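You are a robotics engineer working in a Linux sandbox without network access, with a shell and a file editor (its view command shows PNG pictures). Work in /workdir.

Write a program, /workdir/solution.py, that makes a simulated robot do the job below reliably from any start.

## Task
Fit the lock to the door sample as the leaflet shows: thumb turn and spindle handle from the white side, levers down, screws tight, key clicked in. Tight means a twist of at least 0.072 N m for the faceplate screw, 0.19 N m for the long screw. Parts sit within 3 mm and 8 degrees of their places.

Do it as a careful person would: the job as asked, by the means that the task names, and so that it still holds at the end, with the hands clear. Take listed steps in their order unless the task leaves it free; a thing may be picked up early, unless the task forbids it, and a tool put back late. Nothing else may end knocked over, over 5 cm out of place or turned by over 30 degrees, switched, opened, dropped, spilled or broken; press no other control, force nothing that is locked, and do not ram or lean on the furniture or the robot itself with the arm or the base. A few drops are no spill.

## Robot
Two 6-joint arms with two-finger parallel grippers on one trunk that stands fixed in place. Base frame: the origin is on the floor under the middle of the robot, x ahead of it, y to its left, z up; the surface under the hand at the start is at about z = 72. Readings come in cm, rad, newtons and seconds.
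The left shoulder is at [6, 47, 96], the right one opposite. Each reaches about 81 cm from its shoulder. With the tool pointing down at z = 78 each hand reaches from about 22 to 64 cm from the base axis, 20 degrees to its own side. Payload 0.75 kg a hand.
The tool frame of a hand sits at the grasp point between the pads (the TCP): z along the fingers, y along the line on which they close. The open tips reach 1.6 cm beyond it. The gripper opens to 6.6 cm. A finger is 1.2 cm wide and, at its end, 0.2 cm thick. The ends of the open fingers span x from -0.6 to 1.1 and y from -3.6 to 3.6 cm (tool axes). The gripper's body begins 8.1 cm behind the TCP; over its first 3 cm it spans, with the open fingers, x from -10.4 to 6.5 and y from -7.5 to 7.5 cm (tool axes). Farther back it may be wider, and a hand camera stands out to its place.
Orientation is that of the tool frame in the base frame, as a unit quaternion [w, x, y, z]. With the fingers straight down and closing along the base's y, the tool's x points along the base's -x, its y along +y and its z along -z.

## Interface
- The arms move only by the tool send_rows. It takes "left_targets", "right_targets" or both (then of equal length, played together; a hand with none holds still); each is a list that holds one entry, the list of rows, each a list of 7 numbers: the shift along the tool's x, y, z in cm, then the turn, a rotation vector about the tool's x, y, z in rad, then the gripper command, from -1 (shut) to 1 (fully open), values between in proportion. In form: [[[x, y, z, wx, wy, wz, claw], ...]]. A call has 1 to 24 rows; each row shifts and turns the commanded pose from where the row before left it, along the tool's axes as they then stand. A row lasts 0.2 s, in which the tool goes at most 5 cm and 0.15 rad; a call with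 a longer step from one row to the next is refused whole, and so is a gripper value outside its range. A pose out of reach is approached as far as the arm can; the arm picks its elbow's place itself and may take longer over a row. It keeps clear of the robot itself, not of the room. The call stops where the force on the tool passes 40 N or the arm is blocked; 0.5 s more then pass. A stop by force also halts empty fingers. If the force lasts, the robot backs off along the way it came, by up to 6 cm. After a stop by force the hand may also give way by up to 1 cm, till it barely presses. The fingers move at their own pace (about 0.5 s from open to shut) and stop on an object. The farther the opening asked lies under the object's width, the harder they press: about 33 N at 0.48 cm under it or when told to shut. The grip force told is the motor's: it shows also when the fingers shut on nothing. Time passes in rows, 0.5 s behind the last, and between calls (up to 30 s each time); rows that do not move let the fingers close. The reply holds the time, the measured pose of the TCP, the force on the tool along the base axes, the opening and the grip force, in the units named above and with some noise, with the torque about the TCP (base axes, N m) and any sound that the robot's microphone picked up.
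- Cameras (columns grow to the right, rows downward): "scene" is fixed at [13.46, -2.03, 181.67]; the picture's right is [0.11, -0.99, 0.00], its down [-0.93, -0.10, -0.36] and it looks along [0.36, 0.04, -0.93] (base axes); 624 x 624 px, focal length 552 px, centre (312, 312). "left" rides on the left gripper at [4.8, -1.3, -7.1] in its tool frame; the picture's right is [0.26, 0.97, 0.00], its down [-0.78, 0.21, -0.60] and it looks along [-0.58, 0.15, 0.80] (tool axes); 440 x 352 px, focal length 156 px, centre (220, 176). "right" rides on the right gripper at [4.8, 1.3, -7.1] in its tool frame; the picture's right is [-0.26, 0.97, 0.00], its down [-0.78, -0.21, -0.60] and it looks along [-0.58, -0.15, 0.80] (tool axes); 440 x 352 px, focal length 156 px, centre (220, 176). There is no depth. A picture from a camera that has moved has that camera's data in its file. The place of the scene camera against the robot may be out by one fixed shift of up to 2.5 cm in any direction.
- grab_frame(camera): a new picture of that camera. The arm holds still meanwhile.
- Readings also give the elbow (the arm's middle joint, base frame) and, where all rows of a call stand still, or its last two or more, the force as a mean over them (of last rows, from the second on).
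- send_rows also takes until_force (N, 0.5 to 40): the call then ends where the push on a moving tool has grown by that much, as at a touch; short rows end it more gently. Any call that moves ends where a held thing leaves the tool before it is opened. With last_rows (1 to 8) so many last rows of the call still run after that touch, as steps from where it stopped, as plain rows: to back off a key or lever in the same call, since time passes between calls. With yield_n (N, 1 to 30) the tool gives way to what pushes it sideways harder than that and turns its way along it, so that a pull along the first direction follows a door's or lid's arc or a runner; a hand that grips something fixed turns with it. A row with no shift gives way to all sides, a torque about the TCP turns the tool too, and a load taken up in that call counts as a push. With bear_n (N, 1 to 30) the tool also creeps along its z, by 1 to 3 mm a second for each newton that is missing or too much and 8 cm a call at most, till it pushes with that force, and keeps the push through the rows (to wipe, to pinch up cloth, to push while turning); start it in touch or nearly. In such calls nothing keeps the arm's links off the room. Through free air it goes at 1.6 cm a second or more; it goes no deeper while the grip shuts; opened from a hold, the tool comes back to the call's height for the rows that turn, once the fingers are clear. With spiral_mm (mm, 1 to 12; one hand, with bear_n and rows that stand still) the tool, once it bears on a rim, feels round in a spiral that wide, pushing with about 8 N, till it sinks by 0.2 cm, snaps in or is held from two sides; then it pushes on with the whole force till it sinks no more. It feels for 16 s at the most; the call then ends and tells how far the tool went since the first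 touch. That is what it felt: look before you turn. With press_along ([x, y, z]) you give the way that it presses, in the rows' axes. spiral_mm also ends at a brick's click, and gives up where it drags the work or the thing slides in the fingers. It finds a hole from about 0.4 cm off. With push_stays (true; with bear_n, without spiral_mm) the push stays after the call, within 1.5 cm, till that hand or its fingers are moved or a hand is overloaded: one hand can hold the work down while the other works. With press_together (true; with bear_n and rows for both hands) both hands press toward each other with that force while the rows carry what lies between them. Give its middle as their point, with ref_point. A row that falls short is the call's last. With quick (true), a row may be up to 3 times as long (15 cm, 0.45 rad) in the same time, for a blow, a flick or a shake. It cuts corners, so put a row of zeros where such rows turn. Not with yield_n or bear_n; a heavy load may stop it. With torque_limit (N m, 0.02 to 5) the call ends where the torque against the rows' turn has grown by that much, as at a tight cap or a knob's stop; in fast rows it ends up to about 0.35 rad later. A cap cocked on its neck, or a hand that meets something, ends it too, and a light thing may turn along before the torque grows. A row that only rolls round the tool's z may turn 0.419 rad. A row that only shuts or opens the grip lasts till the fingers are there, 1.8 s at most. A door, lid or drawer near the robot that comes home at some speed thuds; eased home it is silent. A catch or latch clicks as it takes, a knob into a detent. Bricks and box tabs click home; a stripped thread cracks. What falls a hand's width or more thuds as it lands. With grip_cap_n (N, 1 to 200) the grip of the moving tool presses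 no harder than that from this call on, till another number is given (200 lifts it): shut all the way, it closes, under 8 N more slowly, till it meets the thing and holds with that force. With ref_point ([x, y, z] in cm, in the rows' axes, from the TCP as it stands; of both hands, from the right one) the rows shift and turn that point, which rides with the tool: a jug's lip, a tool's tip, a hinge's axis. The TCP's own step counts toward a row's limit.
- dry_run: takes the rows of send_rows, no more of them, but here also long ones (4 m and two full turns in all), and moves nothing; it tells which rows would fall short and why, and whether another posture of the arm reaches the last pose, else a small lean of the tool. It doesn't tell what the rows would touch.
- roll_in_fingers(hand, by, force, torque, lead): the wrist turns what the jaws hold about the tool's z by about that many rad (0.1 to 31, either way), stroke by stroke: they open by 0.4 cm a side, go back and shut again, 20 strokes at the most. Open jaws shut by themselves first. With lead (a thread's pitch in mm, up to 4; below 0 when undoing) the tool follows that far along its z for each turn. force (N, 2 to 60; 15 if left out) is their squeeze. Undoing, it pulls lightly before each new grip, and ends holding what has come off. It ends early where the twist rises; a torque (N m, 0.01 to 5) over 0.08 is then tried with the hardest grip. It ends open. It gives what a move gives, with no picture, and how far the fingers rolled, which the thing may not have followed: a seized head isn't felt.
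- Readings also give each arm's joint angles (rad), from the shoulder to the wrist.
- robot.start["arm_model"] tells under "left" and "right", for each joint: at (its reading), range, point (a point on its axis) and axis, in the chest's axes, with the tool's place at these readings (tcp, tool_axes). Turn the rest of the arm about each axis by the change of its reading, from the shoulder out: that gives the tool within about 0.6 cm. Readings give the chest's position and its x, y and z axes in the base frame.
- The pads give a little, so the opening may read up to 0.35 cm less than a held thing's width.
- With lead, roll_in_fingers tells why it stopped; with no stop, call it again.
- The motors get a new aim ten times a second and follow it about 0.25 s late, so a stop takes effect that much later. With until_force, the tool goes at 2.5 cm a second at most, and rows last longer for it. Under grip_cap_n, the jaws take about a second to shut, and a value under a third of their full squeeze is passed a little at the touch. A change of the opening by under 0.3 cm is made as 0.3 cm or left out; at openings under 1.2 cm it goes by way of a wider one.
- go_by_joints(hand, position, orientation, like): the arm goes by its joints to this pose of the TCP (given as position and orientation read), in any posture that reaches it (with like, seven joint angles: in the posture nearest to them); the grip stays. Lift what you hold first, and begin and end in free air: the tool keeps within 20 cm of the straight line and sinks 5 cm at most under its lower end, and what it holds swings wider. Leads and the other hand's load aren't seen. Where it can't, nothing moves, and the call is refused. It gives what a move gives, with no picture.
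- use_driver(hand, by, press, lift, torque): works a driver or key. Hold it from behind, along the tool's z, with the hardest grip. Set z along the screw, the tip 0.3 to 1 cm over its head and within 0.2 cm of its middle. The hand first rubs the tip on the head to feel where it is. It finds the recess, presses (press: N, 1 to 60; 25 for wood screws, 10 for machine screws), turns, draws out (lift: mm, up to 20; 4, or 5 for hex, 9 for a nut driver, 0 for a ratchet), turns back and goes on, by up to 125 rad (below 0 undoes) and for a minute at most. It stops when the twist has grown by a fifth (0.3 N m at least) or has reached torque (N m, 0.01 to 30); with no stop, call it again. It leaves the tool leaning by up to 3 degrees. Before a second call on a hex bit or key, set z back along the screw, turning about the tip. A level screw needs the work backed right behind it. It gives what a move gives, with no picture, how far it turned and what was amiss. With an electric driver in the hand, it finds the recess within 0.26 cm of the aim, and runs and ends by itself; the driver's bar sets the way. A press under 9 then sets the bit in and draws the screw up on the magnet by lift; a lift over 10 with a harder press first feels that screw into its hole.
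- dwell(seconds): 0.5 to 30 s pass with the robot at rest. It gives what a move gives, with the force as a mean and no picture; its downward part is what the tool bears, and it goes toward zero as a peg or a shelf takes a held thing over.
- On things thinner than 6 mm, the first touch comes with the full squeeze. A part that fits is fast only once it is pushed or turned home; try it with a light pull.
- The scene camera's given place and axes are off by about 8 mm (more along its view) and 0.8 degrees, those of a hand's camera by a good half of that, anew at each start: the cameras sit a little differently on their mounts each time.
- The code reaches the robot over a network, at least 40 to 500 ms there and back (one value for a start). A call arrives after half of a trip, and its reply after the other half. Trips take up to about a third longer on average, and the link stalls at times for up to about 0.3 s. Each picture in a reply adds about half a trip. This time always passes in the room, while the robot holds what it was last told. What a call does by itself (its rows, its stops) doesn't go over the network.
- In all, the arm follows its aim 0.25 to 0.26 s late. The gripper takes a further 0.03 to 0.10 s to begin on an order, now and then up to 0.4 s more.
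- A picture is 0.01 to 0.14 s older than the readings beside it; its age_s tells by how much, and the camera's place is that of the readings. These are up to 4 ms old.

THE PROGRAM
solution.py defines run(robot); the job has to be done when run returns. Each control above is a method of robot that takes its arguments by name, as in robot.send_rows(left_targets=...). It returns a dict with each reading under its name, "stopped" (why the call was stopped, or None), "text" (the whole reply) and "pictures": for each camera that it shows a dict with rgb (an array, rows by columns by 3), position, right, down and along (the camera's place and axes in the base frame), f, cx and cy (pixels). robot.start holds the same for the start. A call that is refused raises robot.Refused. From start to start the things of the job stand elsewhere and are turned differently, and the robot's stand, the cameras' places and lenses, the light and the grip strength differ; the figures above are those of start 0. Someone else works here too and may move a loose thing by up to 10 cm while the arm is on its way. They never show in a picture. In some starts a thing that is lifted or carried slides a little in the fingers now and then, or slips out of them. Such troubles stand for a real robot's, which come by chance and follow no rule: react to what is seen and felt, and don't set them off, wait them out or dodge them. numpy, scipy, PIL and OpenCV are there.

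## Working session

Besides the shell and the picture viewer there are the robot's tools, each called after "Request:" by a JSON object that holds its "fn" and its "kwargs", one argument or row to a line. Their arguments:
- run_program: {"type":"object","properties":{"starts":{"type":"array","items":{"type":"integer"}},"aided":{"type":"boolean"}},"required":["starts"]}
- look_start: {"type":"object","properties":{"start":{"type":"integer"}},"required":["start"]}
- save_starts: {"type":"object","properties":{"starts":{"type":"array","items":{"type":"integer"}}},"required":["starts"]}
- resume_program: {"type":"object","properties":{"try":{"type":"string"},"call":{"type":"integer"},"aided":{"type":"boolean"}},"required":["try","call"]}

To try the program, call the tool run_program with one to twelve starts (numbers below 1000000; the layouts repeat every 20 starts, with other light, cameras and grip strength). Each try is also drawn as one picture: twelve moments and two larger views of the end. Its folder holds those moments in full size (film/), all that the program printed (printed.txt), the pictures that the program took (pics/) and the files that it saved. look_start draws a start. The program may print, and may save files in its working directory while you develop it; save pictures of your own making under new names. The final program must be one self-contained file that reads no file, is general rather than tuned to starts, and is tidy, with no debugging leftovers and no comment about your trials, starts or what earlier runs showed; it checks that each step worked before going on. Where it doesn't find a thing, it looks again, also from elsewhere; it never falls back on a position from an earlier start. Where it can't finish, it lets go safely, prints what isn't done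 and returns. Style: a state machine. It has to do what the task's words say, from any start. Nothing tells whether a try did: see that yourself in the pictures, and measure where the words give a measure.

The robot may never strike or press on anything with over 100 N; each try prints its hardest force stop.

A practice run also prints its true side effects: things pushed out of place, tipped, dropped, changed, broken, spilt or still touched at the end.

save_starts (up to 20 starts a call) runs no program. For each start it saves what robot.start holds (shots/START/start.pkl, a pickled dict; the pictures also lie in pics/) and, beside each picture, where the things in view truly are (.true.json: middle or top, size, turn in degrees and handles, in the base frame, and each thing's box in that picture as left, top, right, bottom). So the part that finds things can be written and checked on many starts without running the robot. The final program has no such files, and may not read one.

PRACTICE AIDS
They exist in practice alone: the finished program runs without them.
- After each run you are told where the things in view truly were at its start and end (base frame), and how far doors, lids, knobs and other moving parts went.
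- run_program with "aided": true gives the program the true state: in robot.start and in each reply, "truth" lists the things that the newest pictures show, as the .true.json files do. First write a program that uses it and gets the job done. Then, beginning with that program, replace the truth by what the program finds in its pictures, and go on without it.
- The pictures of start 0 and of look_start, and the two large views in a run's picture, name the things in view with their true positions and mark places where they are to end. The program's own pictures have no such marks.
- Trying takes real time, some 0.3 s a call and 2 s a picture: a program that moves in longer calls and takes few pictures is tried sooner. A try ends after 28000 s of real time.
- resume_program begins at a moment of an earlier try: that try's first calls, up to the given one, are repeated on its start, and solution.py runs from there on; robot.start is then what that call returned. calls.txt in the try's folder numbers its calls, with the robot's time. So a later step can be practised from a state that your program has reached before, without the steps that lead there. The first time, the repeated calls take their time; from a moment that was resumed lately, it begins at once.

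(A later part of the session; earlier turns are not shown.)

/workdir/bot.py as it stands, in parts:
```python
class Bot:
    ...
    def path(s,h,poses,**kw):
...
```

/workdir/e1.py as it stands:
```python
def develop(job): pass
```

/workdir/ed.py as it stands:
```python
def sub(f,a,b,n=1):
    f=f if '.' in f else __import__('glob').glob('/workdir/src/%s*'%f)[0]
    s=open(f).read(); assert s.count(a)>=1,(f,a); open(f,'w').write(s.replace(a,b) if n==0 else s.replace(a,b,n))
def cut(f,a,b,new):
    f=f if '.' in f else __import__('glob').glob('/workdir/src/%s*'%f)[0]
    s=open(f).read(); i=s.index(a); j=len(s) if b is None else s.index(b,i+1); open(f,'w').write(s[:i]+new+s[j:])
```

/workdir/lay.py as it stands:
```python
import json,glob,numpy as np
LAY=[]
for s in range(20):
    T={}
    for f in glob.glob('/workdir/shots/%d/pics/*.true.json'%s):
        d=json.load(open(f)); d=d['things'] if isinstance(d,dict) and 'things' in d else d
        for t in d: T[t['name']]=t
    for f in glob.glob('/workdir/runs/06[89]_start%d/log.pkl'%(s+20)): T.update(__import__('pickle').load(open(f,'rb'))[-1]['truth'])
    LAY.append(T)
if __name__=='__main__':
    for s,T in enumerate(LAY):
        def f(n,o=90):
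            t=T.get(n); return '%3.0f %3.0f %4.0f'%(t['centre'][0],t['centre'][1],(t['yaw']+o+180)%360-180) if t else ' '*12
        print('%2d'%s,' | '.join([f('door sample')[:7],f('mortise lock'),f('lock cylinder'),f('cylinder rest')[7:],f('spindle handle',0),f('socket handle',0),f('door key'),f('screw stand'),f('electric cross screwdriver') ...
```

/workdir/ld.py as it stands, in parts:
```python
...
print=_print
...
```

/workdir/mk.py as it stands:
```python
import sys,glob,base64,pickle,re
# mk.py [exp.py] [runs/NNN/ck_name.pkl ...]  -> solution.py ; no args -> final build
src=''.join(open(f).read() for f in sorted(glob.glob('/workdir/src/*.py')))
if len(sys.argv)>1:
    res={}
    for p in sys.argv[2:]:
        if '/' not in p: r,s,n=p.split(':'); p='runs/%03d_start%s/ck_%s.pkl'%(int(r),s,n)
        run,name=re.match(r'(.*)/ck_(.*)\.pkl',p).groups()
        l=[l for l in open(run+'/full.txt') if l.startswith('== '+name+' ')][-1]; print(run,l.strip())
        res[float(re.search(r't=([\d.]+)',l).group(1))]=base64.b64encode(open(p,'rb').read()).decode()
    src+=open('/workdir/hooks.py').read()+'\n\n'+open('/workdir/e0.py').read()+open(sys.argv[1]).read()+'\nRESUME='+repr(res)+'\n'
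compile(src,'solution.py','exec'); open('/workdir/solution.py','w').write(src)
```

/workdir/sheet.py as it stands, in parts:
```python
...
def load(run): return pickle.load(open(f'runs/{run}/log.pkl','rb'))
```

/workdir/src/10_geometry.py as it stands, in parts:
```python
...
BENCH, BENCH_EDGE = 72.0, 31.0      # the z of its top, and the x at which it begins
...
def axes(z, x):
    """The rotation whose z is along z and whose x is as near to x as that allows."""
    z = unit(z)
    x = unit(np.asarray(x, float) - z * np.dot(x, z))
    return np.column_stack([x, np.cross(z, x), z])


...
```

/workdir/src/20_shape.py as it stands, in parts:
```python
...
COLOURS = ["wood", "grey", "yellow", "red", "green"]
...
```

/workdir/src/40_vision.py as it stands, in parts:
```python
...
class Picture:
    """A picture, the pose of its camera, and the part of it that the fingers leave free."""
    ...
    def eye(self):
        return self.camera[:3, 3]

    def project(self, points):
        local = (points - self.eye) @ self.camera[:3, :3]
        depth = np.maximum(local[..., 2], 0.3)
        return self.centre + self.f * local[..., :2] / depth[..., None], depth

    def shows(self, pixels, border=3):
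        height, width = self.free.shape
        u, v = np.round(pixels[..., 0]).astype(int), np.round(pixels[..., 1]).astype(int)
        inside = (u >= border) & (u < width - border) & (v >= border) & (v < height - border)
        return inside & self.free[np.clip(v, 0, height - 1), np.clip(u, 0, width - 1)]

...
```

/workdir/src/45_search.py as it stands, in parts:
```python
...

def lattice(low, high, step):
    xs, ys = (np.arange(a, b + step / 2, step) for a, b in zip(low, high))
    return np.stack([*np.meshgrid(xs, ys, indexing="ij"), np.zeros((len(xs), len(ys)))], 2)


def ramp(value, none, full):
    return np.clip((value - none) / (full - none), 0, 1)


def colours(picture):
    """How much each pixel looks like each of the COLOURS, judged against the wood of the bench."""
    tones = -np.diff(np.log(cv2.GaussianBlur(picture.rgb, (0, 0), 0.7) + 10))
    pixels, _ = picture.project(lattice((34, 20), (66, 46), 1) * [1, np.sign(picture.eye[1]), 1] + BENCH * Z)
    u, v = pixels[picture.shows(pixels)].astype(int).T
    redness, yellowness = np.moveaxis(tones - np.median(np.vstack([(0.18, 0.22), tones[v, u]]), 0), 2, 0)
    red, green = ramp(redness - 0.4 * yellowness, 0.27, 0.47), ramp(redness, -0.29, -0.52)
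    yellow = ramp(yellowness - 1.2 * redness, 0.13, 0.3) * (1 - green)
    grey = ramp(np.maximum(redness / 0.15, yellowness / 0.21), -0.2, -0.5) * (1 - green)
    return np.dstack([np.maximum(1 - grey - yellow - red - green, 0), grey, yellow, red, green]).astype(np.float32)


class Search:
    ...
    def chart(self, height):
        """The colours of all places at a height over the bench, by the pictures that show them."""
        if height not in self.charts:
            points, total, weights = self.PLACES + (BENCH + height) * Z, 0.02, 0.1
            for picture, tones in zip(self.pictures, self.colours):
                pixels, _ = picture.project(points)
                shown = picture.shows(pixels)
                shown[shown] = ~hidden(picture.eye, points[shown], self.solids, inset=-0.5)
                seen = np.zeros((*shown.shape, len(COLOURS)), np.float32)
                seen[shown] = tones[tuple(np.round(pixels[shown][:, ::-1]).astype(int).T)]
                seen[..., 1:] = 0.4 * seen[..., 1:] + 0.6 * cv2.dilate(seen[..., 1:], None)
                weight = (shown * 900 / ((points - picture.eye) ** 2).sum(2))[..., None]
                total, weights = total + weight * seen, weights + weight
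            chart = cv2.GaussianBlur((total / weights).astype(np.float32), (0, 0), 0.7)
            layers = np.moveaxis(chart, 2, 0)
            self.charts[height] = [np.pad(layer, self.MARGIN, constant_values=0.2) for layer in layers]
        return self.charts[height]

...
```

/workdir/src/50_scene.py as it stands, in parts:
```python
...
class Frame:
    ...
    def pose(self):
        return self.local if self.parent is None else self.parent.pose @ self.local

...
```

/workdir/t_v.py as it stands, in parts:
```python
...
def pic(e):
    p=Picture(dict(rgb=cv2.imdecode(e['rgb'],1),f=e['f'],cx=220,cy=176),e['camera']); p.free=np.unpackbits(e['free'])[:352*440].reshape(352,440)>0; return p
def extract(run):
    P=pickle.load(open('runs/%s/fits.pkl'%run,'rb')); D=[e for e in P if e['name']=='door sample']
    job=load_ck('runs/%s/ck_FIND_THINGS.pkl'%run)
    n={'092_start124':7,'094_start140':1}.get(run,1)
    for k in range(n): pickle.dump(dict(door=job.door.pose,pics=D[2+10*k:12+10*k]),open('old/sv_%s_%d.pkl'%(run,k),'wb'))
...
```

View /workdir/v/a.png

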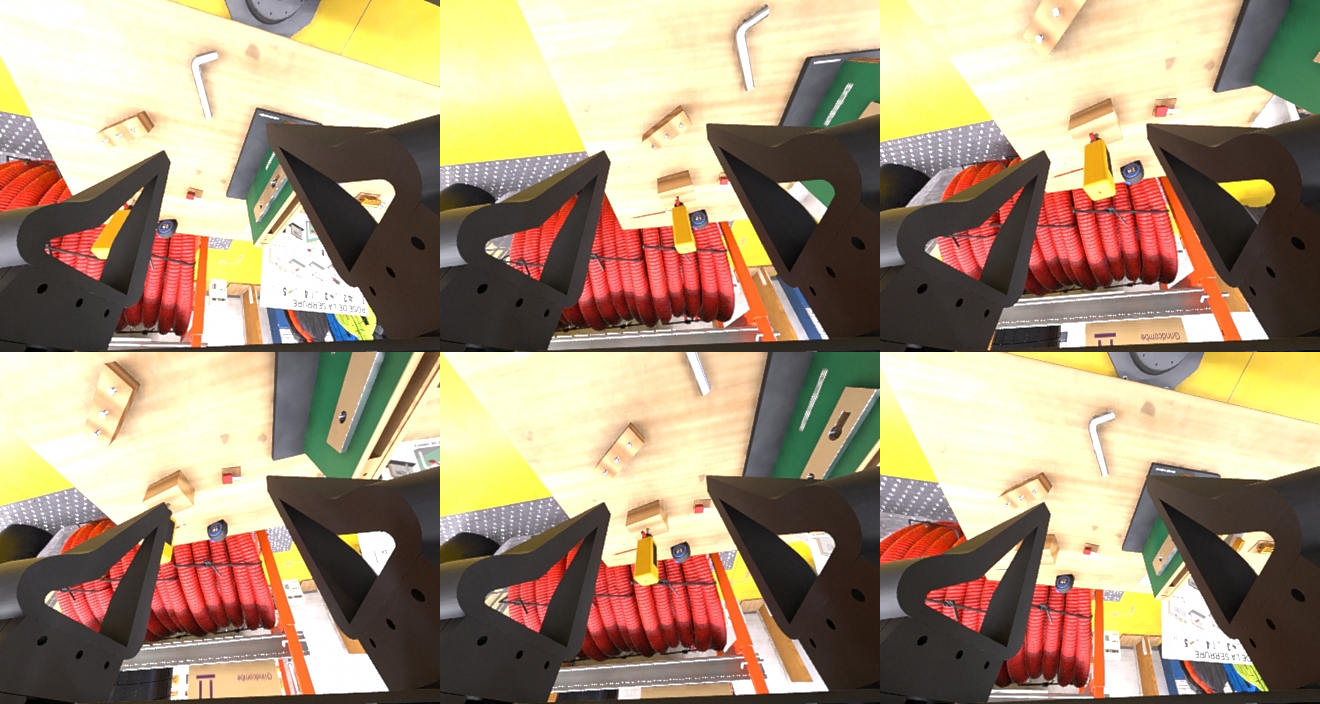

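Request:
{"fn": "save_starts", "kwargs": {
  "starts": [200,201,202,203,204,205,206,207,208,209,210,211,212,213,214,215,216,217,218,219]
}}

```text
shots/200: start.pkl, pics/000_scene.true.json, pics/000_right.true.json, pics/000_left.true.json
shots/201: start.pkl, pics/000_scene.true.json, pics/000_right.true.json, pics/000_left.true.json
shots/202: start.pkl, pics/000_scene.true.json, pics/000_right.true.json, pics/000_left.true.json
shots/203: start.pkl, pics/000_scene.true.json, pics/000_right.true.json, pics/000_left.true.json
shots/204: start.pkl, pics/000_scene.true.json, pics/000_right.true.json, pics/000_left.true.json
shots/205: start.pkl, pics/000_scene.true.json, pics/000_right.true.json, pics/000_left.true.json
shots/206: start.pkl, pics/000_scene.true.json, pics/000_right.true.json, pics/000_left.true.json
shots/207: start.pkl, pics/000_scene.true.json, pics/000_right.true.json, pics/000_left.true.json
shots/208: start.pkl, pics/000_scene.true.json, pics/000_right.true.json, pics/000_left.true.json
shots/209: start.pkl, pics/000_scene.true.json, pics/000_right.true.json, pics/000_left.true.json
shots/210: start.pkl, pics/000_scene.true.json, pics/000_right.true.json, pics/000_left.true.json
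shots/211: start.pkl, pics/000_scene.true.json, pics/000_right.true.json, pics/000_left.true.json
shots/212: start.pkl, pics/000_scene.true.json, pics/000_right.true.json, pics/000_left.true.json
shots/213: start.pkl, pics/000_scene.true.json, pics/000_right.true.json, pics/000_left.true.json
shots/214: start.pkl, pics/000_scene.true.json, pics/000_right.true.json, pics/000_left.true.json
shots/215: start.pkl, pics/000_scene.true.json, pics/000_right.true.json, pics/000_left.true.json
shots/216: start.pkl, pics/000_scene.true.json, pics/000_right.true.json, pics/000_left.true.json
shots/217: start.pkl, pics/000_scene.true.json, pics/000_right.true.json, pics/000_left.true.json
shots/218: start.pkl, pics/000_scene.true.json, pics/000_right.true.json, pics/000_left.true.json
shots/219: start.pkl, pics/000_scene.true.json, pics/000_right.true.json, pics/000_left.true.json
```

```bash
cd /workdir && ls shots | tr '\n' ' '; ls old/sv_* | wc -l; du -sh shots; cat ld.py; grep -n 'pop' -B8 -A6 runs/094_start152/full.txt | cut -c1-200
```

```text
0 1 10 11 12 13 14 15 16 17 18 19 2 200 201 202 203 204 205 206 207 208 209 210 211 212 213 214 215 216 217 218 219 3 4 5 6 7 8 9 20
124M	shots
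import glob,sys
exec(''.join(open(f).read() for f in sorted(glob.glob('/workdir/src/*.py')))+open('/workdir/hooks.py').read(),globals())
print=_print
def load_ck(p): return unpickle(open(p,'rb').read())['job']
def desc(tool):
    a = tool[:3, 2]; return '%.0f/%.0f%s' % (np.degrees(np.arctan2(a[1], a[0])), np.degrees(np.arcsin(-a[2])), 'u' if tool[2, 0] > 0 else 'd')
93- took r socket handle w1.69 90/20u q[ 0.7  0.8  1.  -1.8 -0.9 -1.2]
94- enter [-0.2   0.05 -0.14] [-0.09 -0.01  0.75] 90/42u
95- slide 0.62@0(-1,-0) 0.18@0(1,0)
96- press 0.16@2(1,0) 0.14@4(1,1) 0.12@6(1,1) 0.11@8(1,1) 0.08@9(0,1)
97-  [621] heard: snap
98- squeezed [ 0.01  0.06 -0.02]
99-  fit264 c624 r spindle handle 0.00/0 [0.00 0.00 0.00 | 0.0 0.0 0.0] chi 0.0 UNSEEN
100- seat [ 0.01  0.12 -0.09] []
101:  [626] heard: pop
102- TROUBLE c632 the socket handle has not stayed home < fit_level fit_socket
103-Could not snap the socket handle on: the socket handle has not stayed home
104-  fit272 c646 r door sample 0.83/126 [0.07 0.36 0.10 | 0.2 0.1 -0.5] chi 1.2 SHIFT(0.72)
105- took r socket handle w1.64 90/33u q[0.5 0.7 1.5 1.3 0.8 1.2]
106-  fit281 c659 rl spindle handle 0.00/0 [0.00 0.00 0.00 | 0.0 0.0 0.0] chi 0.0 UNSEEN
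107- slide 
```

Request:
{"fn": "save_starts", "kwargs": {
  "starts": [220,221,222,223,224,225,226,227,228,229,230,231,232,233,234,235,236,237,238,239]
}}

```text
shots/220: start.pkl, pics/000_scene.true.json, pics/000_right.true.json, pics/000_left.true.json
shots/221: start.pkl, pics/000_scene.true.json, pics/000_right.true.json, pics/000_left.true.json
shots/222: start.pkl, pics/000_scene.true.json, pics/000_right.true.json, pics/000_left.true.json
shots/223: start.pkl, pics/000_scene.true.json, pics/000_right.true.json, pics/000_left.true.json
shots/224: start.pkl, pics/000_scene.true.json, pics/000_right.true.json, pics/000_left.true.json
shots/225: start.pkl, pics/000_scene.true.json, pics/000_right.true.json, pics/000_left.true.json
shots/226: start.pkl, pics/000_scene.true.json, pics/000_right.true.json, pics/000_left.true.json
shots/227: start.pkl, pics/000_scene.true.json, pics/000_right.true.json, pics/000_left.true.json
shots/228: start.pkl, pics/000_scene.true.json, pics/000_right.true.json, pics/000_left.true.json
shots/229: start.pkl, pics/000_scene.true.json, pics/000_right.true.json, pics/000_left.true.json
shots/230: start.pkl, pics/000_scene.true.json, pics/000_right.true.json, pics/000_left.true.json
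shots/231: start.pkl, pics/000_scene.true.json, pics/000_right.true.json, pics/000_left.true.json
shots/232: start.pkl, pics/000_scene.true.json, pics/000_right.true.json, pics/000_left.true.json
shots/233: start.pkl, pics/000_scene.true.json, pics/000_right.true.json, pics/000_left.true.json
shots/234: start.pkl, pics/000_scene.true.json, pics/000_right.true.json, pics/000_left.true.json
shots/235: start.pkl, pics/000_scene.true.json, pics/000_right.true.json, pics/000_left.true.json
shots/236: start.pkl, pics/000_scene.true.json, pics/000_right.true.json, pics/000_left.true.json
shots/237: start.pkl, pics/000_scene.true.json, pics/000_right.true.json, pics/000_left.true.json
shots/238: start.pkl, pics/000_scene.true.json, pics/000_right.true.json, pics/000_left.true.json
shots/239: start.pkl, pics/000_scene.true.json, pics/000_right.true.json, pics/000_left.true.json
```

Request:
{"fn": "save_starts", "kwargs": {
  "starts": [240,241,242,243,244,245,246,247,248,249,250,251,252,253,254,255,256,257,258,259]
}}

```text
shots/240: start.pkl, pics/000_scene.true.json, pics/000_right.true.json, pics/000_left.true.json
shots/241: start.pkl, pics/000_scene.true.json, pics/000_right.true.json, pics/000_left.true.json
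shots/242: start.pkl, pics/000_scene.true.json, pics/000_right.true.json, pics/000_left.true.json
shots/243: start.pkl, pics/000_scene.true.json, pics/000_right.true.json, pics/000_left.true.json
shots/244: start.pkl, pics/000_scene.true.json, pics/000_right.true.json, pics/000_left.true.json
shots/245: start.pkl, pics/000_scene.true.json, pics/000_right.true.json, pics/000_left.true.json
shots/246: start.pkl, pics/000_scene.true.json, pics/000_right.true.json, pics/000_left.true.json
shots/247: start.pkl, pics/000_scene.true.json, pics/000_right.true.json, pics/000_left.true.json
shots/248: start.pkl, pics/000_scene.true.json, pics/000_right.true.json, pics/000_left.true.json
shots/249: start.pkl, pics/000_scene.true.json, pics/000_right.true.json, pics/000_left.true.json
shots/250: start.pkl, pics/000_scene.true.json, pics/000_right.true.json, pics/000_left.true.json
shots/251: start.pkl, pics/000_scene.true.json, pics/000_right.true.json, pics/000_left.true.json
shots/252: start.pkl, pics/000_scene.true.json, pics/000_right.true.json, pics/000_left.true.json
shots/253: start.pkl, pics/000_scene.true.json, pics/000_right.true.json, pics/000_left.true.json
shots/254: start.pkl, pics/000_scene.true.json, pics/000_right.true.json, pics/000_left.true.json
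shots/255: start.pkl, pics/000_scene.true.json, pics/000_right.true.json, pics/000_left.true.json
shots/256: start.pkl, pics/000_scene.true.json, pics/000_right.true.json, pics/000_left.true.json
shots/257: start.pkl, pics/000_scene.true.json, pics/000_right.true.json, pics/000_left.true.json
shots/258: start.pkl, pics/000_scene.true.json, pics/000_right.true.json, pics/000_left.true.json
shots/259: start.pkl, pics/000_scene.true.json, pics/000_right.true.json, pics/000_left.true.json
```

Request:
{"fn": "save_starts", "kwargs": {
  "starts": [260,261,262,263,264,265,266,267,268,269,270,271,272,273,274,275,276,277,140,124]
}}

```text
shots/260: start.pkl, pics/000_scene.true.json, pics/000_right.true.json, pics/000_left.true.json
shots/261: start.pkl, pics/000_scene.true.json, pics/000_right.true.json, pics/000_left.true.json
shots/262: start.pkl, pics/000_scene.true.json, pics/000_right.true.json, pics/000_left.true.json
shots/263: start.pkl, pics/000_scene.true.json, pics/000_right.true.json, pics/000_left.true.json
shots/264: start.pkl, pics/000_scene.true.json, pics/000_right.true.json, pics/000_left.true.json
shots/265: start.pkl, pics/000_scene.true.json, pics/000_right.true.json, pics/000_left.true.json
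shots/266: start.pkl, pics/000_scene.true.json, pics/000_right.true.json, pics/000_left.true.json
shots/267: start.pkl, pics/000_scene.true.json, pics/000_right.true.json, pics/000_left.true.json
shots/268: start.pkl, pics/000_scene.true.json, pics/000_right.true.json, pics/000_left.true.json
shots/269: start.pkl, pics/000_scene.true.json, pics/000_right.true.json, pics/000_left.true.json
shots/270: start.pkl, pics/000_scene.true.json, pics/000_right.true.json, pics/000_left.true.json
shots/271: start.pkl, pics/000_scene.true.json, pics/000_right.true.json, pics/000_left.true.json
shots/272: start.pkl, pics/000_scene.true.json, pics/000_right.true.json, pics/000_left.true.json
shots/273: start.pkl, pics/000_scene.true.json, pics/000_right.true.json, pics/000_left.true.json
shots/274: start.pkl, pics/000_scene.true.json, pics/000_right.true.json, pics/000_left.true.json
shots/275: start.pkl, pics/000_scene.true.json, pics/000_right.true.json, pics/000_left.true.json
shots/276: start.pkl, pics/000_scene.true.json, pics/000_right.true.json, pics/000_left.true.json
shots/277: start.pkl, pics/000_scene.true.json, pics/000_right.true.json, pics/000_left.true.json
shots/140: start.pkl, pics/000_scene.true.json, pics/000_right.true.json, pics/000_left.true.json
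shots/124: start.pkl, pics/000_scene.true.json, pics/000_right.true.json, pics/000_left.true.json
```

```bash
cd /workdir && cat > t_li.py <<'E'
from ld import *
R=[]
for d in sorted(glob.glob('shots/*'),key=lambda d:int(d[6:])):
    s=pickle.load(open(d+'/start.pkl','rb'))
    for n in ('left','right'):
        e=s['pictures'][n]; p=Picture(e,pose(e['position'],axes(e['along'],e['right'])))
        sg=1 if n=='left' else -1
        px,_=p.project(lattice((33,5),(46,35),1)*[1,sg,1]+BENCH*Z); ok=p.shows(px)&(px[:,1]<130); u,v=px[ok].astype(int).T
        rgb=cv2.GaussianBlur(p.rgb,(0,0),.7)[v,u]; t=-np.diff(np.log(rgb+10))
        R.append((int(d[6:]),n[0],*np.median(rgb,0),*np.median(t,0),(rgb[:,0]>250).mean()))
print(len(R)); A=np.array([r[2:] for r in R]); print(np.percentile(A,[0,2,10,50,90,98,100],axis=0).round(2))
f=lambda r:'%d%s(%.0f,%.0f,%.0f %.2f %.2f c%.1f)'%r
print('bright',*map(f,sorted(R,key=lambda r:-r[3])[:14]))
print('dark',*map(f,sorted(R,key=lambda r:r[3])[:5]))
print('red',*map(f,sorted(R,key=lambda r:-r[5])[:4]))
print('yel',*map(f,sorted(R,key=lambda r:-r[6])[:4]))
print('-yel',*map(f,sorted(R,key=lambda r:r[6])[:6]))
E
python3 t_li.py
```

```text
Traceback (most recent call last):
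  File "/workdir/t_li.py", line 8, in <module>
    px,_=p.project(lattice((33,5),(46,35),1)*[1,sg,1]+BENCH*Z); ok=p.shows(px)&(px[:,1]<130); u,v=px[ok].astype(int).T
                                                                   ~~~~~~~~~~~^^~~~~~~~~~~~~
ValueError: operands could not be broadcast together with shapes (14,31) (14,2) 
```

```bash
cd /workdir && sed -i 's/(px\[:,1\]<130)/(px[...,1]<130)/' t_li.py && python3 t_li.py
```

```text
200
[[113.83  87.8   36.64  -0.04   0.06   0.  ]
 [160.71 135.01  96.3    0.05   0.13   0.  ]
 [180.43 148.74 113.61   0.12   0.17   0.  ]
 [211.2  176.02 137.24   0.16   0.23   0.  ]
 [242.33 206.55 168.64   0.21   0.27   0.22]
 [254.14 230.69 195.3    0.24   0.38   0.84]
 [254.83 254.83 236.9    0.27   0.9    1.  ]]
bright 208r(255,255,237 0.00 0.06 c0.9) 140r(255,255,222 0.00 0.13 c0.9) 228l(255,243,196 0.05 0.20 c1.0) 207l(254,238,197 0.06 0.18 c0.8) 8l(254,231,181 0.09 0.23 c1.0) 215l(253,229,177 0.06 0.24 c0.7) 200l(254,229,195 0.09 0.15 c0.7) 240l(253,225,188 0.11 0.17 c0.6) 6r(254,223,172 0.12 0.24 c0.8) 13l(253,218,173 0.14 0.22 c0.8) 256l(253,218,165 0.14 0.26 c0.6) 254r(231,218,184 0.06 0.16 c0.0) 270l(254,215,165 0.15 0.25 c0.8) 2l(249,213,170 0.14 0.21 c0.5)
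dark 16r(114,88,37 0.23 0.71 c0.0) 236l(139,119,69 0.17 0.36 c0.0) 271l(149,124,98 0.16 0.21 c0.0) 231r(158,127,96 0.20 0.25 c0.0) 226r(169,135,96 0.21 0.31 c0.0)
red 243r(218,164,117 0.27 0.31 c0.0) 214l(254,197,129 0.24 0.39 c0.8) 5r(211,163,118 0.24 0.30 c0.0) 219r(238,186,140 0.24 0.26 c0.2)
yel 16l(181,143,51 0.22 0.90 c0.0) 16r(114,88,37 0.23 0.71 c0.0) 276r(174,150,107 0.15 0.44 c0.0) 214l(254,197,129 0.24 0.39 c0.8)
-yel 208r(255,255,237 0.00 0.06 c0.9) 124l(204,205,187 -0.01 0.09 c0.0) 261l(176,183,163 -0.04 0.11 c0.0) 124r(226,200,174 0.12 0.13 c0.0) 140r(255,255,222 0.00 0.13 c0.9) 264r(211,191,163 0.09 0.14 c0.0)
```

```bash
cd /workdir && python3 - <<'E'
import cv2,numpy as np
L='208r 208l 228l 207l 16l 16r 236l 276r 261l 214l 271l 140l'.split()
ims=[cv2.putText(cv2.resize(cv2.imread('shots/%s/pics/000_%s.png'%(l[:-1],dict(l='left',r='right')[l[-1]])),(330,264),interpolation=cv2.INTER_AREA),l,(3,250),0,.7,(0,255,255),2) for l in L]
cv2.imwrite('v/a.png',np.vstack([np.hstack(ims[i:i+4]) for i in (0,4,8)]))
E
```

```text
(no output)
```

View /workdir/v/a.png

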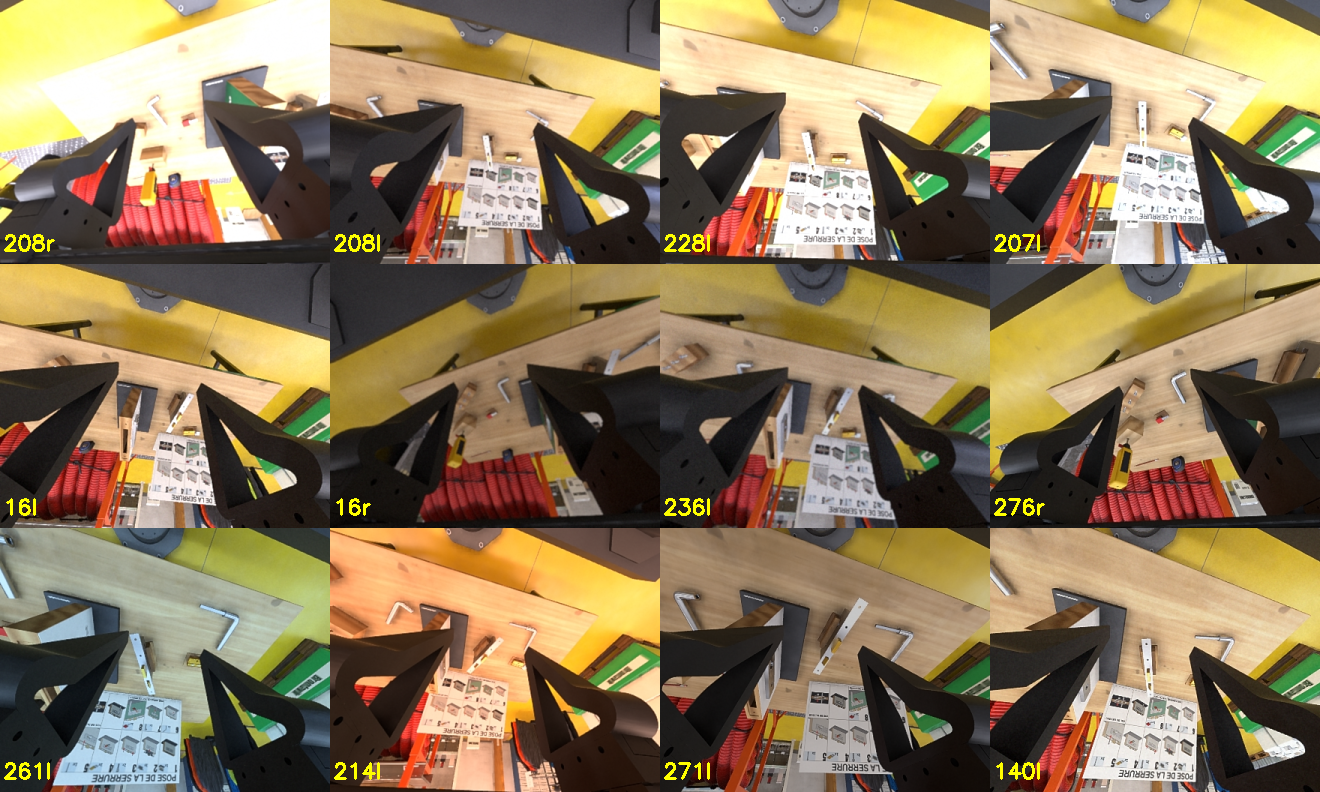

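```bash
cd /workdir && sed -i "s/'094_start140':1/'094_start140':8/" t_v.py && python3 t_v.py x runs/094_start140/fits.pkl && for s in 142 144 146 151 152 157; do python3 t_v.py x runs/094_start$s/fits.pkl; done; ls old/sv_* | tr '\n' ' '; python3 t_v.py old/sv_094_start140_[0-2].pkl
cat > /tmp/e.py <<'E'
import sys; sys.path.insert(0,'/workdir')
from ed import *
cut('45','def colours(picture):','''    red, green = ramp(''','''def tones(picture):
    """How much redder and yellower than the bench's wood each pixel is. Where a channel is
    overexposed, it is taken to be as bright as it would be on wood or on grey."""
    rgb = cv2.GaussianBlur(picture.rgb, (0, 0), 0.7)
    ratios, blown = -np.diff(np.log(rgb + 10)), ramp(rgb, 243, 253)
    pixels, _ = picture.project(lattice((34, 20), (66, 46), 1) * [1, np.sign(picture.eye[1]), 1] + BENCH * Z)
    u, v = pixels[picture.shows(pixels)].astype(int).T
    wood = ratios[v, u] + blown[v, u, :2] * np.maximum(WOOD_TONE - ratios[v, u], 0)
    redness, yellowness = np.moveaxis(ratios - np.median(np.vstack([WOOD_TONE, wood]), 0), 2, 0)
    yellowness += blown[..., 1] * (1 - 0.6 * blown[..., 2]) * np.maximum(-yellowness, 0)
    redness += blown[..., 0] * np.maximum(0.7 * np.minimum(yellowness, 0) - redness, 0)
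    return redness, yellowness


def colours(picture):
    """How much each pixel looks like each of the COLOURS."""
    redness, yellowness = tones(picture)
''')
sub('45','''def lattice(''','''WOOD_TONE = np.array([0.17, 0.23])      # the usual logarithms of red to green and of green to blue


def lattice(''')
sub('45','for picture, tones in zip','for picture, shares in zip')
sub('45','seen[shown] = tones[','seen[shown] = shares[')
E
python3 /tmp/e.py; echo; python3 t_v.py old/sv_094_start140_*.pkl
cat > t_co.py <<'E'
from t_v import *
out=[]
for a in sys.argv[1:]:
    f,k=a.split(':')
    if k in 'lr':
        e=pickle.load(open('shots/%s/start.pkl'%f,'rb'))['pictures'][dict(l='left',r='right')[k]]; p=Picture(e,pose(e['position'],axes(e['along'],e['right'])))
    else: p=pic(pickle.load(open(glob.glob('old/sv_*start%s.pkl'%f)[-1],'rb'))['pics'][int(k)])
    c=colours(p)@np.array([(150,100,50),(120,220,255),(255,255,0),(255,0,0),(0,160,0)])
    out.append(np.vstack([p.rgb[:260],c[:260]]).astype(np.uint8))
cv2.imwrite('v/a.png',np.hstack(out)[:,:,::-1])
E
python3 t_co.py 140_0:5 140_0:7 208:r
```

```text
old/sv_092_start124_0.pkl old/sv_092_start124_1.pkl old/sv_092_start124_2.pkl old/sv_092_start124_3.pkl old/sv_092_start124_4.pkl old/sv_092_start124_5.pkl old/sv_092_start124_6.pkl old/sv_092_start125_0.pkl old/sv_092_start131_0.pkl old/sv_092_start133_0.pkl old/sv_092_start134_0.pkl old/sv_092_start135_0.pkl old/sv_092_start137_0.pkl old/sv_093_start121_0.pkl old/sv_093_start123_0.pkl old/sv_093_start127_0.pkl old/sv_093_start128_0.pkl old/sv_093_start129_0.pkl old/sv_093_start130_0.pkl old/sv_093_start138_0.pkl old/sv_094_start140_0.pkl old/sv_094_start140_1.pkl old/sv_094_start140_2.pkl old/sv_094_start140_3.pkl old/sv_094_start140_4.pkl old/sv_094_start140_5.pkl old/sv_094_start140_6.pkl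 old/sv_094_start140_7.pkl old/sv_094_start142_0.pkl old/sv_094_start144_0.pkl old/sv_094_start146_0.pkl old/sv_094_start151_0.pkl old/sv_094_start152_0.pkl old/sv_094_start157_0.pkl 094:140_0 |lea 50,92/50,52  |dri 73,79/63,68  |loc 71,83/0,0  |cyl 102,71/0,0  |key 0,0/30,31 NONE |spi 76,71/65,45  |soc 0,0/32,48 NONE |sta 0,0/55,45 NONE 18s
094:140_1 |lea 52,92/0,0  |dri 67,79/60,59  |loc 64,82/0,0  |cyl 103,67/0,0  |key 30,81/28,39  |spi 80,68/63,43  |soc 0,0/32,88 BAD 70.6 122 |sta 0,0/54,41 NONE 18s
094:140_2 |lea 50,93/51,29  |dri 73,78/64,64  |loc 66,81/0,0  |cyl 103,68/0,0  |key 0,0/34,31 NONE |spi 81,70/64,41  |soc 0,0/34,51 NONE |sta 0,0/52,37 NONE 17s

094:140_0 |lea 51,92/0,0  |dri 63,79/61,69  |loc 68,83/0,0  |cyl 102,71/0,0  |key 74,81/0,0  |spi 76,70/64,45  |soc 96,53/73,35  |sta 80,69/52,48  16s
094:140_1 |lea 50,91/0,0  |dri 69,79/66,41  |loc 64,82/0,0  |cyl 103,67/0,0  |key 79,80/0,0  |spi 79,68/64,43  |soc 98,62/66,37  |sta 80,76/62,48  14s
094:140_2 |lea 49,93/0,0  |dri 62,81/69,46  |loc 66,81/0,0  |cyl 103,68/60,37  |key 80,80/0,0  |spi 81,70/60,41  |soc 96,59/69,35  |sta 77,76/56,35  15s
094:140_3 |lea 50,93/0,0  |dri 60,78/67,44  |loc 71,78/0,0  |cyl 103,73/0,0  |key 74,76/56,48  |spi 82,67/64,43  |soc 97,52/73,36  |sta 74,58/54,39  18s
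094:140_4 |lea 57,93/0,0  |dri 66,80/70,53  |loc 72,84/0,0  |cyl 103,68/0,0  |key 74,80/0,0  |spi 81,67/60,44  |soc 96,55/70,35  |sta 78,70/55,47  18s
094:140_5 |lea 52,92/0,0  |dri 69,81/59,57  |loc 63,80/0,0  |cyl 103,70/0,0  |key 74,82/0,0  |spi 80,68/64,43  |soc 98,50/69,36  |sta 78,74/56,46  16s
094:140_6 |lea 51,93/0,0  |dri 68,80/70,48  |loc 70,80/0,0  |cyl 102,69/0,0  |key 85,82/0,0  |spi 82,70/62,43  |soc 97,54/73,34  |sta 80,68/57,39  18s
094:140_7 |lea 53,94/0,0  |dri 67,80/58,62  |loc 66,79/0,0  |cyl 103,67/63,35  |key 78,80/0,0  |spi 82,70/65,44  |soc 96,52/71,35  |sta 69,66/53,49  16s
```

View /workdir/v/a.png

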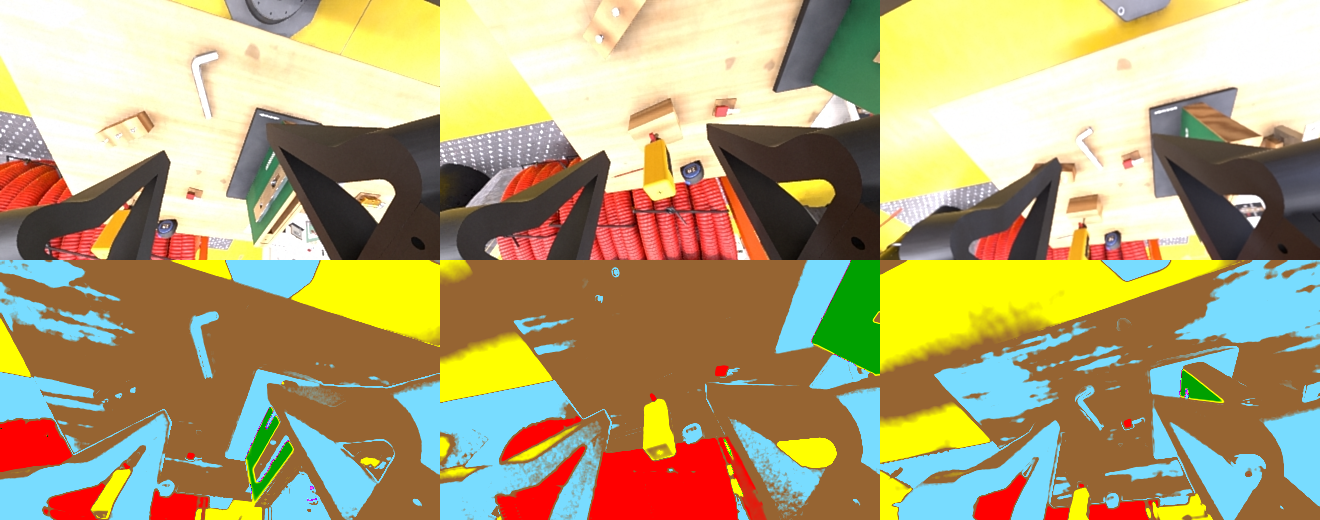

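```bash
cd /workdir && sed -i 's/(1 - 0.6 \* blown\[..., 2\])/(1 - 0.35 * blown[..., 2])/' src/45_search.py && sed -n '618,630p' runs/094_start152/calls.txt | cut -c1-330; echo; sed -n '689,699p' runs/094_start146/calls.txt | cut -c1-330;  grep -n 'pop' -B8 -A4 runs/094_start146/full.txt | cut -c1-200; grep 'spindle handle is not' -B4 runs/094_start144/full.txt | cut -c1-200
```

```text
618 1079.1 s send_rows
619 1080.0 s send_rows
620 1081.2 s send_rows
621 1082.8 s send_rows
622 1083.9 s send_rows
623 1084.8 s go_by_joints
624 1084.8 s grab_frame
625 1086.0 s send_rows
626 1087.1 s send_rows
627 1088.9 s send_rows
628 1089.7 s go_by_joints
629 1090.9 s send_rows
630 1092.6 s send_rows

689 1321.6 s send_rows
690 1322.9 s send_rows
691 1324.3 s send_rows
692 1325.3 s go_by_joints
693 1325.6 s grab_frame
694 1326.9 s send_rows
695 1328.2 s send_rows
696 1330.2 s send_rows
697 1331.2 s go_by_joints
698 1332.5 s send_rows
699 1334.4 s send_rows
106- took r socket handle w1.67 88/20u q[0.7 0.6 1.2 1.2 0.9 1.8]
107- enter [-0.21 -0.03 -0.21] [-0.07  0.    0.59] 91/38u
108- slide 0.77@0(-1,-0) 0.24@0(1,1)
109-  [690] heard: snap
110- press 0.24@2(1,1) 0.24@4(1,2) 0.20@6(-1,2) 0.20@8(0,2) 0.14@9(0,2)
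111- squeezed [ 0.01  0.22 -0.14]
112-  fit314 c693 r spindle handle 0.00/0 [0.00 0.00 0.00 | 0.0 0.0 0.0] chi 0.0 UNSEEN
113- seat [ 0.05  0.16 -0.08] []
114:  [695] heard: pop
115-  [696] heard: snap
116- final [ 0.01  0.01 -0.1 ]
117-== KEY  call 701  t=1334.4  cpu 113
118- took r key w2.45 68/74u q[0.6 1.  0.9 0.1 1.  1.6]
 noted door sample [52.8 -4.3 72. ] -1
 shifted [4. 0.] -> [52.5  -4.19]
== SPINDLE  call 489  t=1022.4  cpu 80
  fit206 c494 l spindle handle 0.29/105 [-3.22 -3.32 0.01 | -0.0 0.0 -0.1] chi 4.6 SHIFT(0.03) UNSEEN
 TROUBLE c494 the spindle handle is not where it was < clasp take pick fetch fit_level fit_spindle
Could not put the spindle handle in from the white side: the spindle handle is not where it was
  fit209 c506 l spindle handle 0.04/205 [-0.02 0.04 -0.01 | 0.0 0.0 0.0] chi 0.3 UNSEEN
  fit210 c508 l spindle handle 0.48/98 [-4.24 -3.96 -0.06 | -0.1 0.1 1.9] chi 5.8 SHIFT(0.04)
  fit212 c514 l spindle handle 0.34/113 [-0.01 -0.01 0.00 | 0.0 -0.0 -0.2] chi 1.1 UNSEEN
 TROUBLE c514 the spindle handle is not where it was < clasp take pick fetch fit_level fit_spindle
Could not put the spindle handle in from the white side: the spindle handle is not where it was
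```

```bash
cd /workdir && rm -rf runs/0[0-8]*_start*/fits runs/0[0-8]*_start*/pics runs/0[0-8]*_start*/fits.pkl; python3 mk.py e1.py; (python3 t_v.py old/sv_094_start140_[0-3].pkl old/sv_092_start124_[0-2].pkl old/sv_094_start1[45][1-9]*  > o1.txt &  python3 t_v.py old/sv_093*.pkl old/sv_092_start1{25,3?}_0.pkl > o2.txt; wait); cat o1.txt o2.txt
```

```text
094:140_0 |lea 50,92/0,0  |dri 63,79/61,69  |loc 66,83/0,0  |cyl 99,71/0,0  |key 75,81/0,0  |spi 76,70/65,46  |soc 88,53/71,35  |sta 78,69/56,43  48s
094:140_1 |lea 54,91/0,0  |dri 67,79/71,44  |loc 64,82/0,0  |cyl 101,67/0,0  |key 80,80/0,0  |spi 78,68/63,43  |soc 91,53/64,40  |sta 79,76/0,0  40s
094:140_2 |lea 52,92/0,0  |dri 66,81/72,50  |loc 67,81/0,0  |cyl 102,68/60,37  |key 81,80/0,0  |spi 81,70/63,41  |soc 89,59/73,34  |sta 76,76/0,0  40s
094:140_3 |lea 52,93/0,0  |dri 66,78/58,51  |loc 71,78/0,0  |cyl 99,73/0,0  |key 74,75/53,33  |spi 81,67/65,43  |soc 89,52/69,36  |sta 76,58/54,39  47s
092:124_0 |lea 52,88/0,0  |dri 73,82/62,50  |loc 27,79/22,66  |cyl 85,65/0,0  |key 86,86/0,0  |spi 77,66/61,51  |soc 98,49/67,38  |sta 63,80/56,39  48s
092:124_1 |lea 49,89/50,54  |dri 76,76/66,48  |loc 34,78/29,47  |cyl 89,68/0,0  |key 86,86/0,0  |spi 81,64/61,49  |soc 99,46/67,35  |sta 71,80/58,32  50s
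092:124_2 |lea 50,94/0,0  |dri 76,77/62,70  |loc 31,72/31,50  |cyl 93,66/0,0  |key 87,86/0,0  |spi 81,66/48,48  |soc 99,48/69,37  |sta 72,80/0,0  41s
094:142_0 |lea 47,90/0,0  |dri 70,82/64,48  |loc 75,78/0,0  |cyl 80,55/0,0  |key 92,76/0,0  |spi 73,56/66,43  |soc 98,53/75,37  |sta 85,81/0,0  37s
094:144_0 |lea 52,84/0,0  |dri 72,81/68,45  |loc 41,65/28,60  |cyl 98,60/50,26  |key 90,85/0,0  |spi 81,56/54,43  |soc 100,50/74,39  |sta 83,87/0,0  51s
094:146_0 |lea 53,82/0,0  |dri 67,85/60,36  |loc 30,67/29,57  |cyl 100,50/62,24  |key 97,87/0,0  |spi 67,57/67,46  |soc 97,68/69,48  |sta 72,88/0,0  52s
094:151_0 |lea 52,82/47,62  |dri 71,80/59,78  |loc 52,68/45,57  |cyl 103,64/0,0  |key 86,84/0,0  |spi 68,59/60,41  |soc 98,50/67,41  |sta 81,87/0,0  47s
094:152_0 |lea 49,94/0,0  |dri 68,68/55,50  |loc 54,79/0,0  |cyl 101,72/0,0  |key 98,71/0,0  |spi 74,63/55,45  |soc 98,48/76,36  |sta 82,77/0,0  39s
094:157_0 |lea 54,88/0,0  |dri 73,79/74,44  |loc 61,85/0,0  |cyl 98,72/0,0  |key 80,85/0,0  |spi 72,64/58,44  |soc 98,53/67,44  |sta 71,85/0,0  26s
093:121_0 |lea 55,88/0,0  |dri 65,82/64,52  |loc 62,67/43,58  |cyl 84,70/0,0  |key 94,80/0,0  |spi 77,62/60,42  |soc 95,58/75,42  |sta 69,86/0,0  37s
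093:123_0 |lea 55,92/0,0  |dri 68,66/47,46  |loc 73,83/0,0  |cyl 100,57/0,0  |key 99,71/0,0  |spi 79,67/57,50  |soc 99,50/70,37  |sta 74,68/53,40  56s
093:127_0 |lea 55,94/0,0  |dri 68,67/59,67  |loc 61,78/0,0  |cyl 101,68/0,0  |key 95,73/0,0  |spi 80,58/67,42  |soc 100,54/74,37  |sta 86,79/0,0  43s
093:128_0 |lea 52,90/0,0  |dri 74,71/61,44  |loc 46,73/39,60  |cyl 98,61/55,31  |key 97,76/0,0  |spi 70,61/65,51  |soc 101,51/69,40  |sta 60,79/52,37  46s
093:129_0 |lea 52,92/0,0  |dri 72,86/72,45  |loc 66,82/0,0  |cyl 102,65/0,0  |key 93,87/0,0  |spi 79,59/60,41  |soc 100,54/72,39  |sta 87,88/0,0  34s
093:130_0 |lea 50,91/0,0  |dri 68,83/61,43  |loc 40,85/0,0  |cyl 94,61/55,34  |key 93,84/0,0  |spi 84,67/58,46  |soc 97,69/72,47  |sta 79,84/0,0  41s
093:138_0 |lea 50,89/54,36  |dri 64,66/63,37  |loc 49,73/36,63  |cyl 101,67/0,0  |key 94,73/0,0  |spi 72,62/60,42  |soc 99,46/68,40  |sta 74,72/52,38  56s
092:125_0 |lea 52,93/0,0  |dri 68,63/53,37  |loc 80,79/0,0  |cyl 104,78/0,0  |key 84,78/0,0  |spi 79,71/56,52  |soc 100,53/73,40  |sta 66,68/54,39  45s
092:131_0 |lea 52,89/53,68  |dri 75,76/55,78  |loc 60,79/0,0  |cyl 97,69/0,0  |key 85,85/0,0  |spi 69,65/58,44  |soc 99,51/64,41  |sta 74,84/0,0  40s
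092:133_0 |lea 52,96/0,0  |dri 75,82/73,44  |loc 61,81/52,69  |cyl 99,70/0,0  |key 88,87/0,0  |spi 74,64/56,45  |soc 99,47/75,40  |sta 80,83/0,0  35s
092:134_0 |lea 47,87/0,0  |dri 64,76/57,47  |loc 53,68/40,57  |cyl 84,54/0,0  |key 94,83/0,0  |spi 66,58/62,42  |soc 94,55/66,43  |sta 84,83/0,0  44s
092:135_0 |lea 52,82/46,42  |dri 67,82/62,49  |loc 45,73/33,62  |cyl 81,59/0,0  |key 92,71/0,0  |spi 62,54/54,41  |soc 99,47/72,38  |sta 87,84/0,0  45s
092:137_0 |lea 55,87/53,75  |dri 71,85/70,56  |loc 64,88/0,0  |cyl 99,73/0,0  |key 91,87/0,0  |spi 71,63/54,46  |soc 99,55/70,40  |sta 70,90/0,0  38s
```

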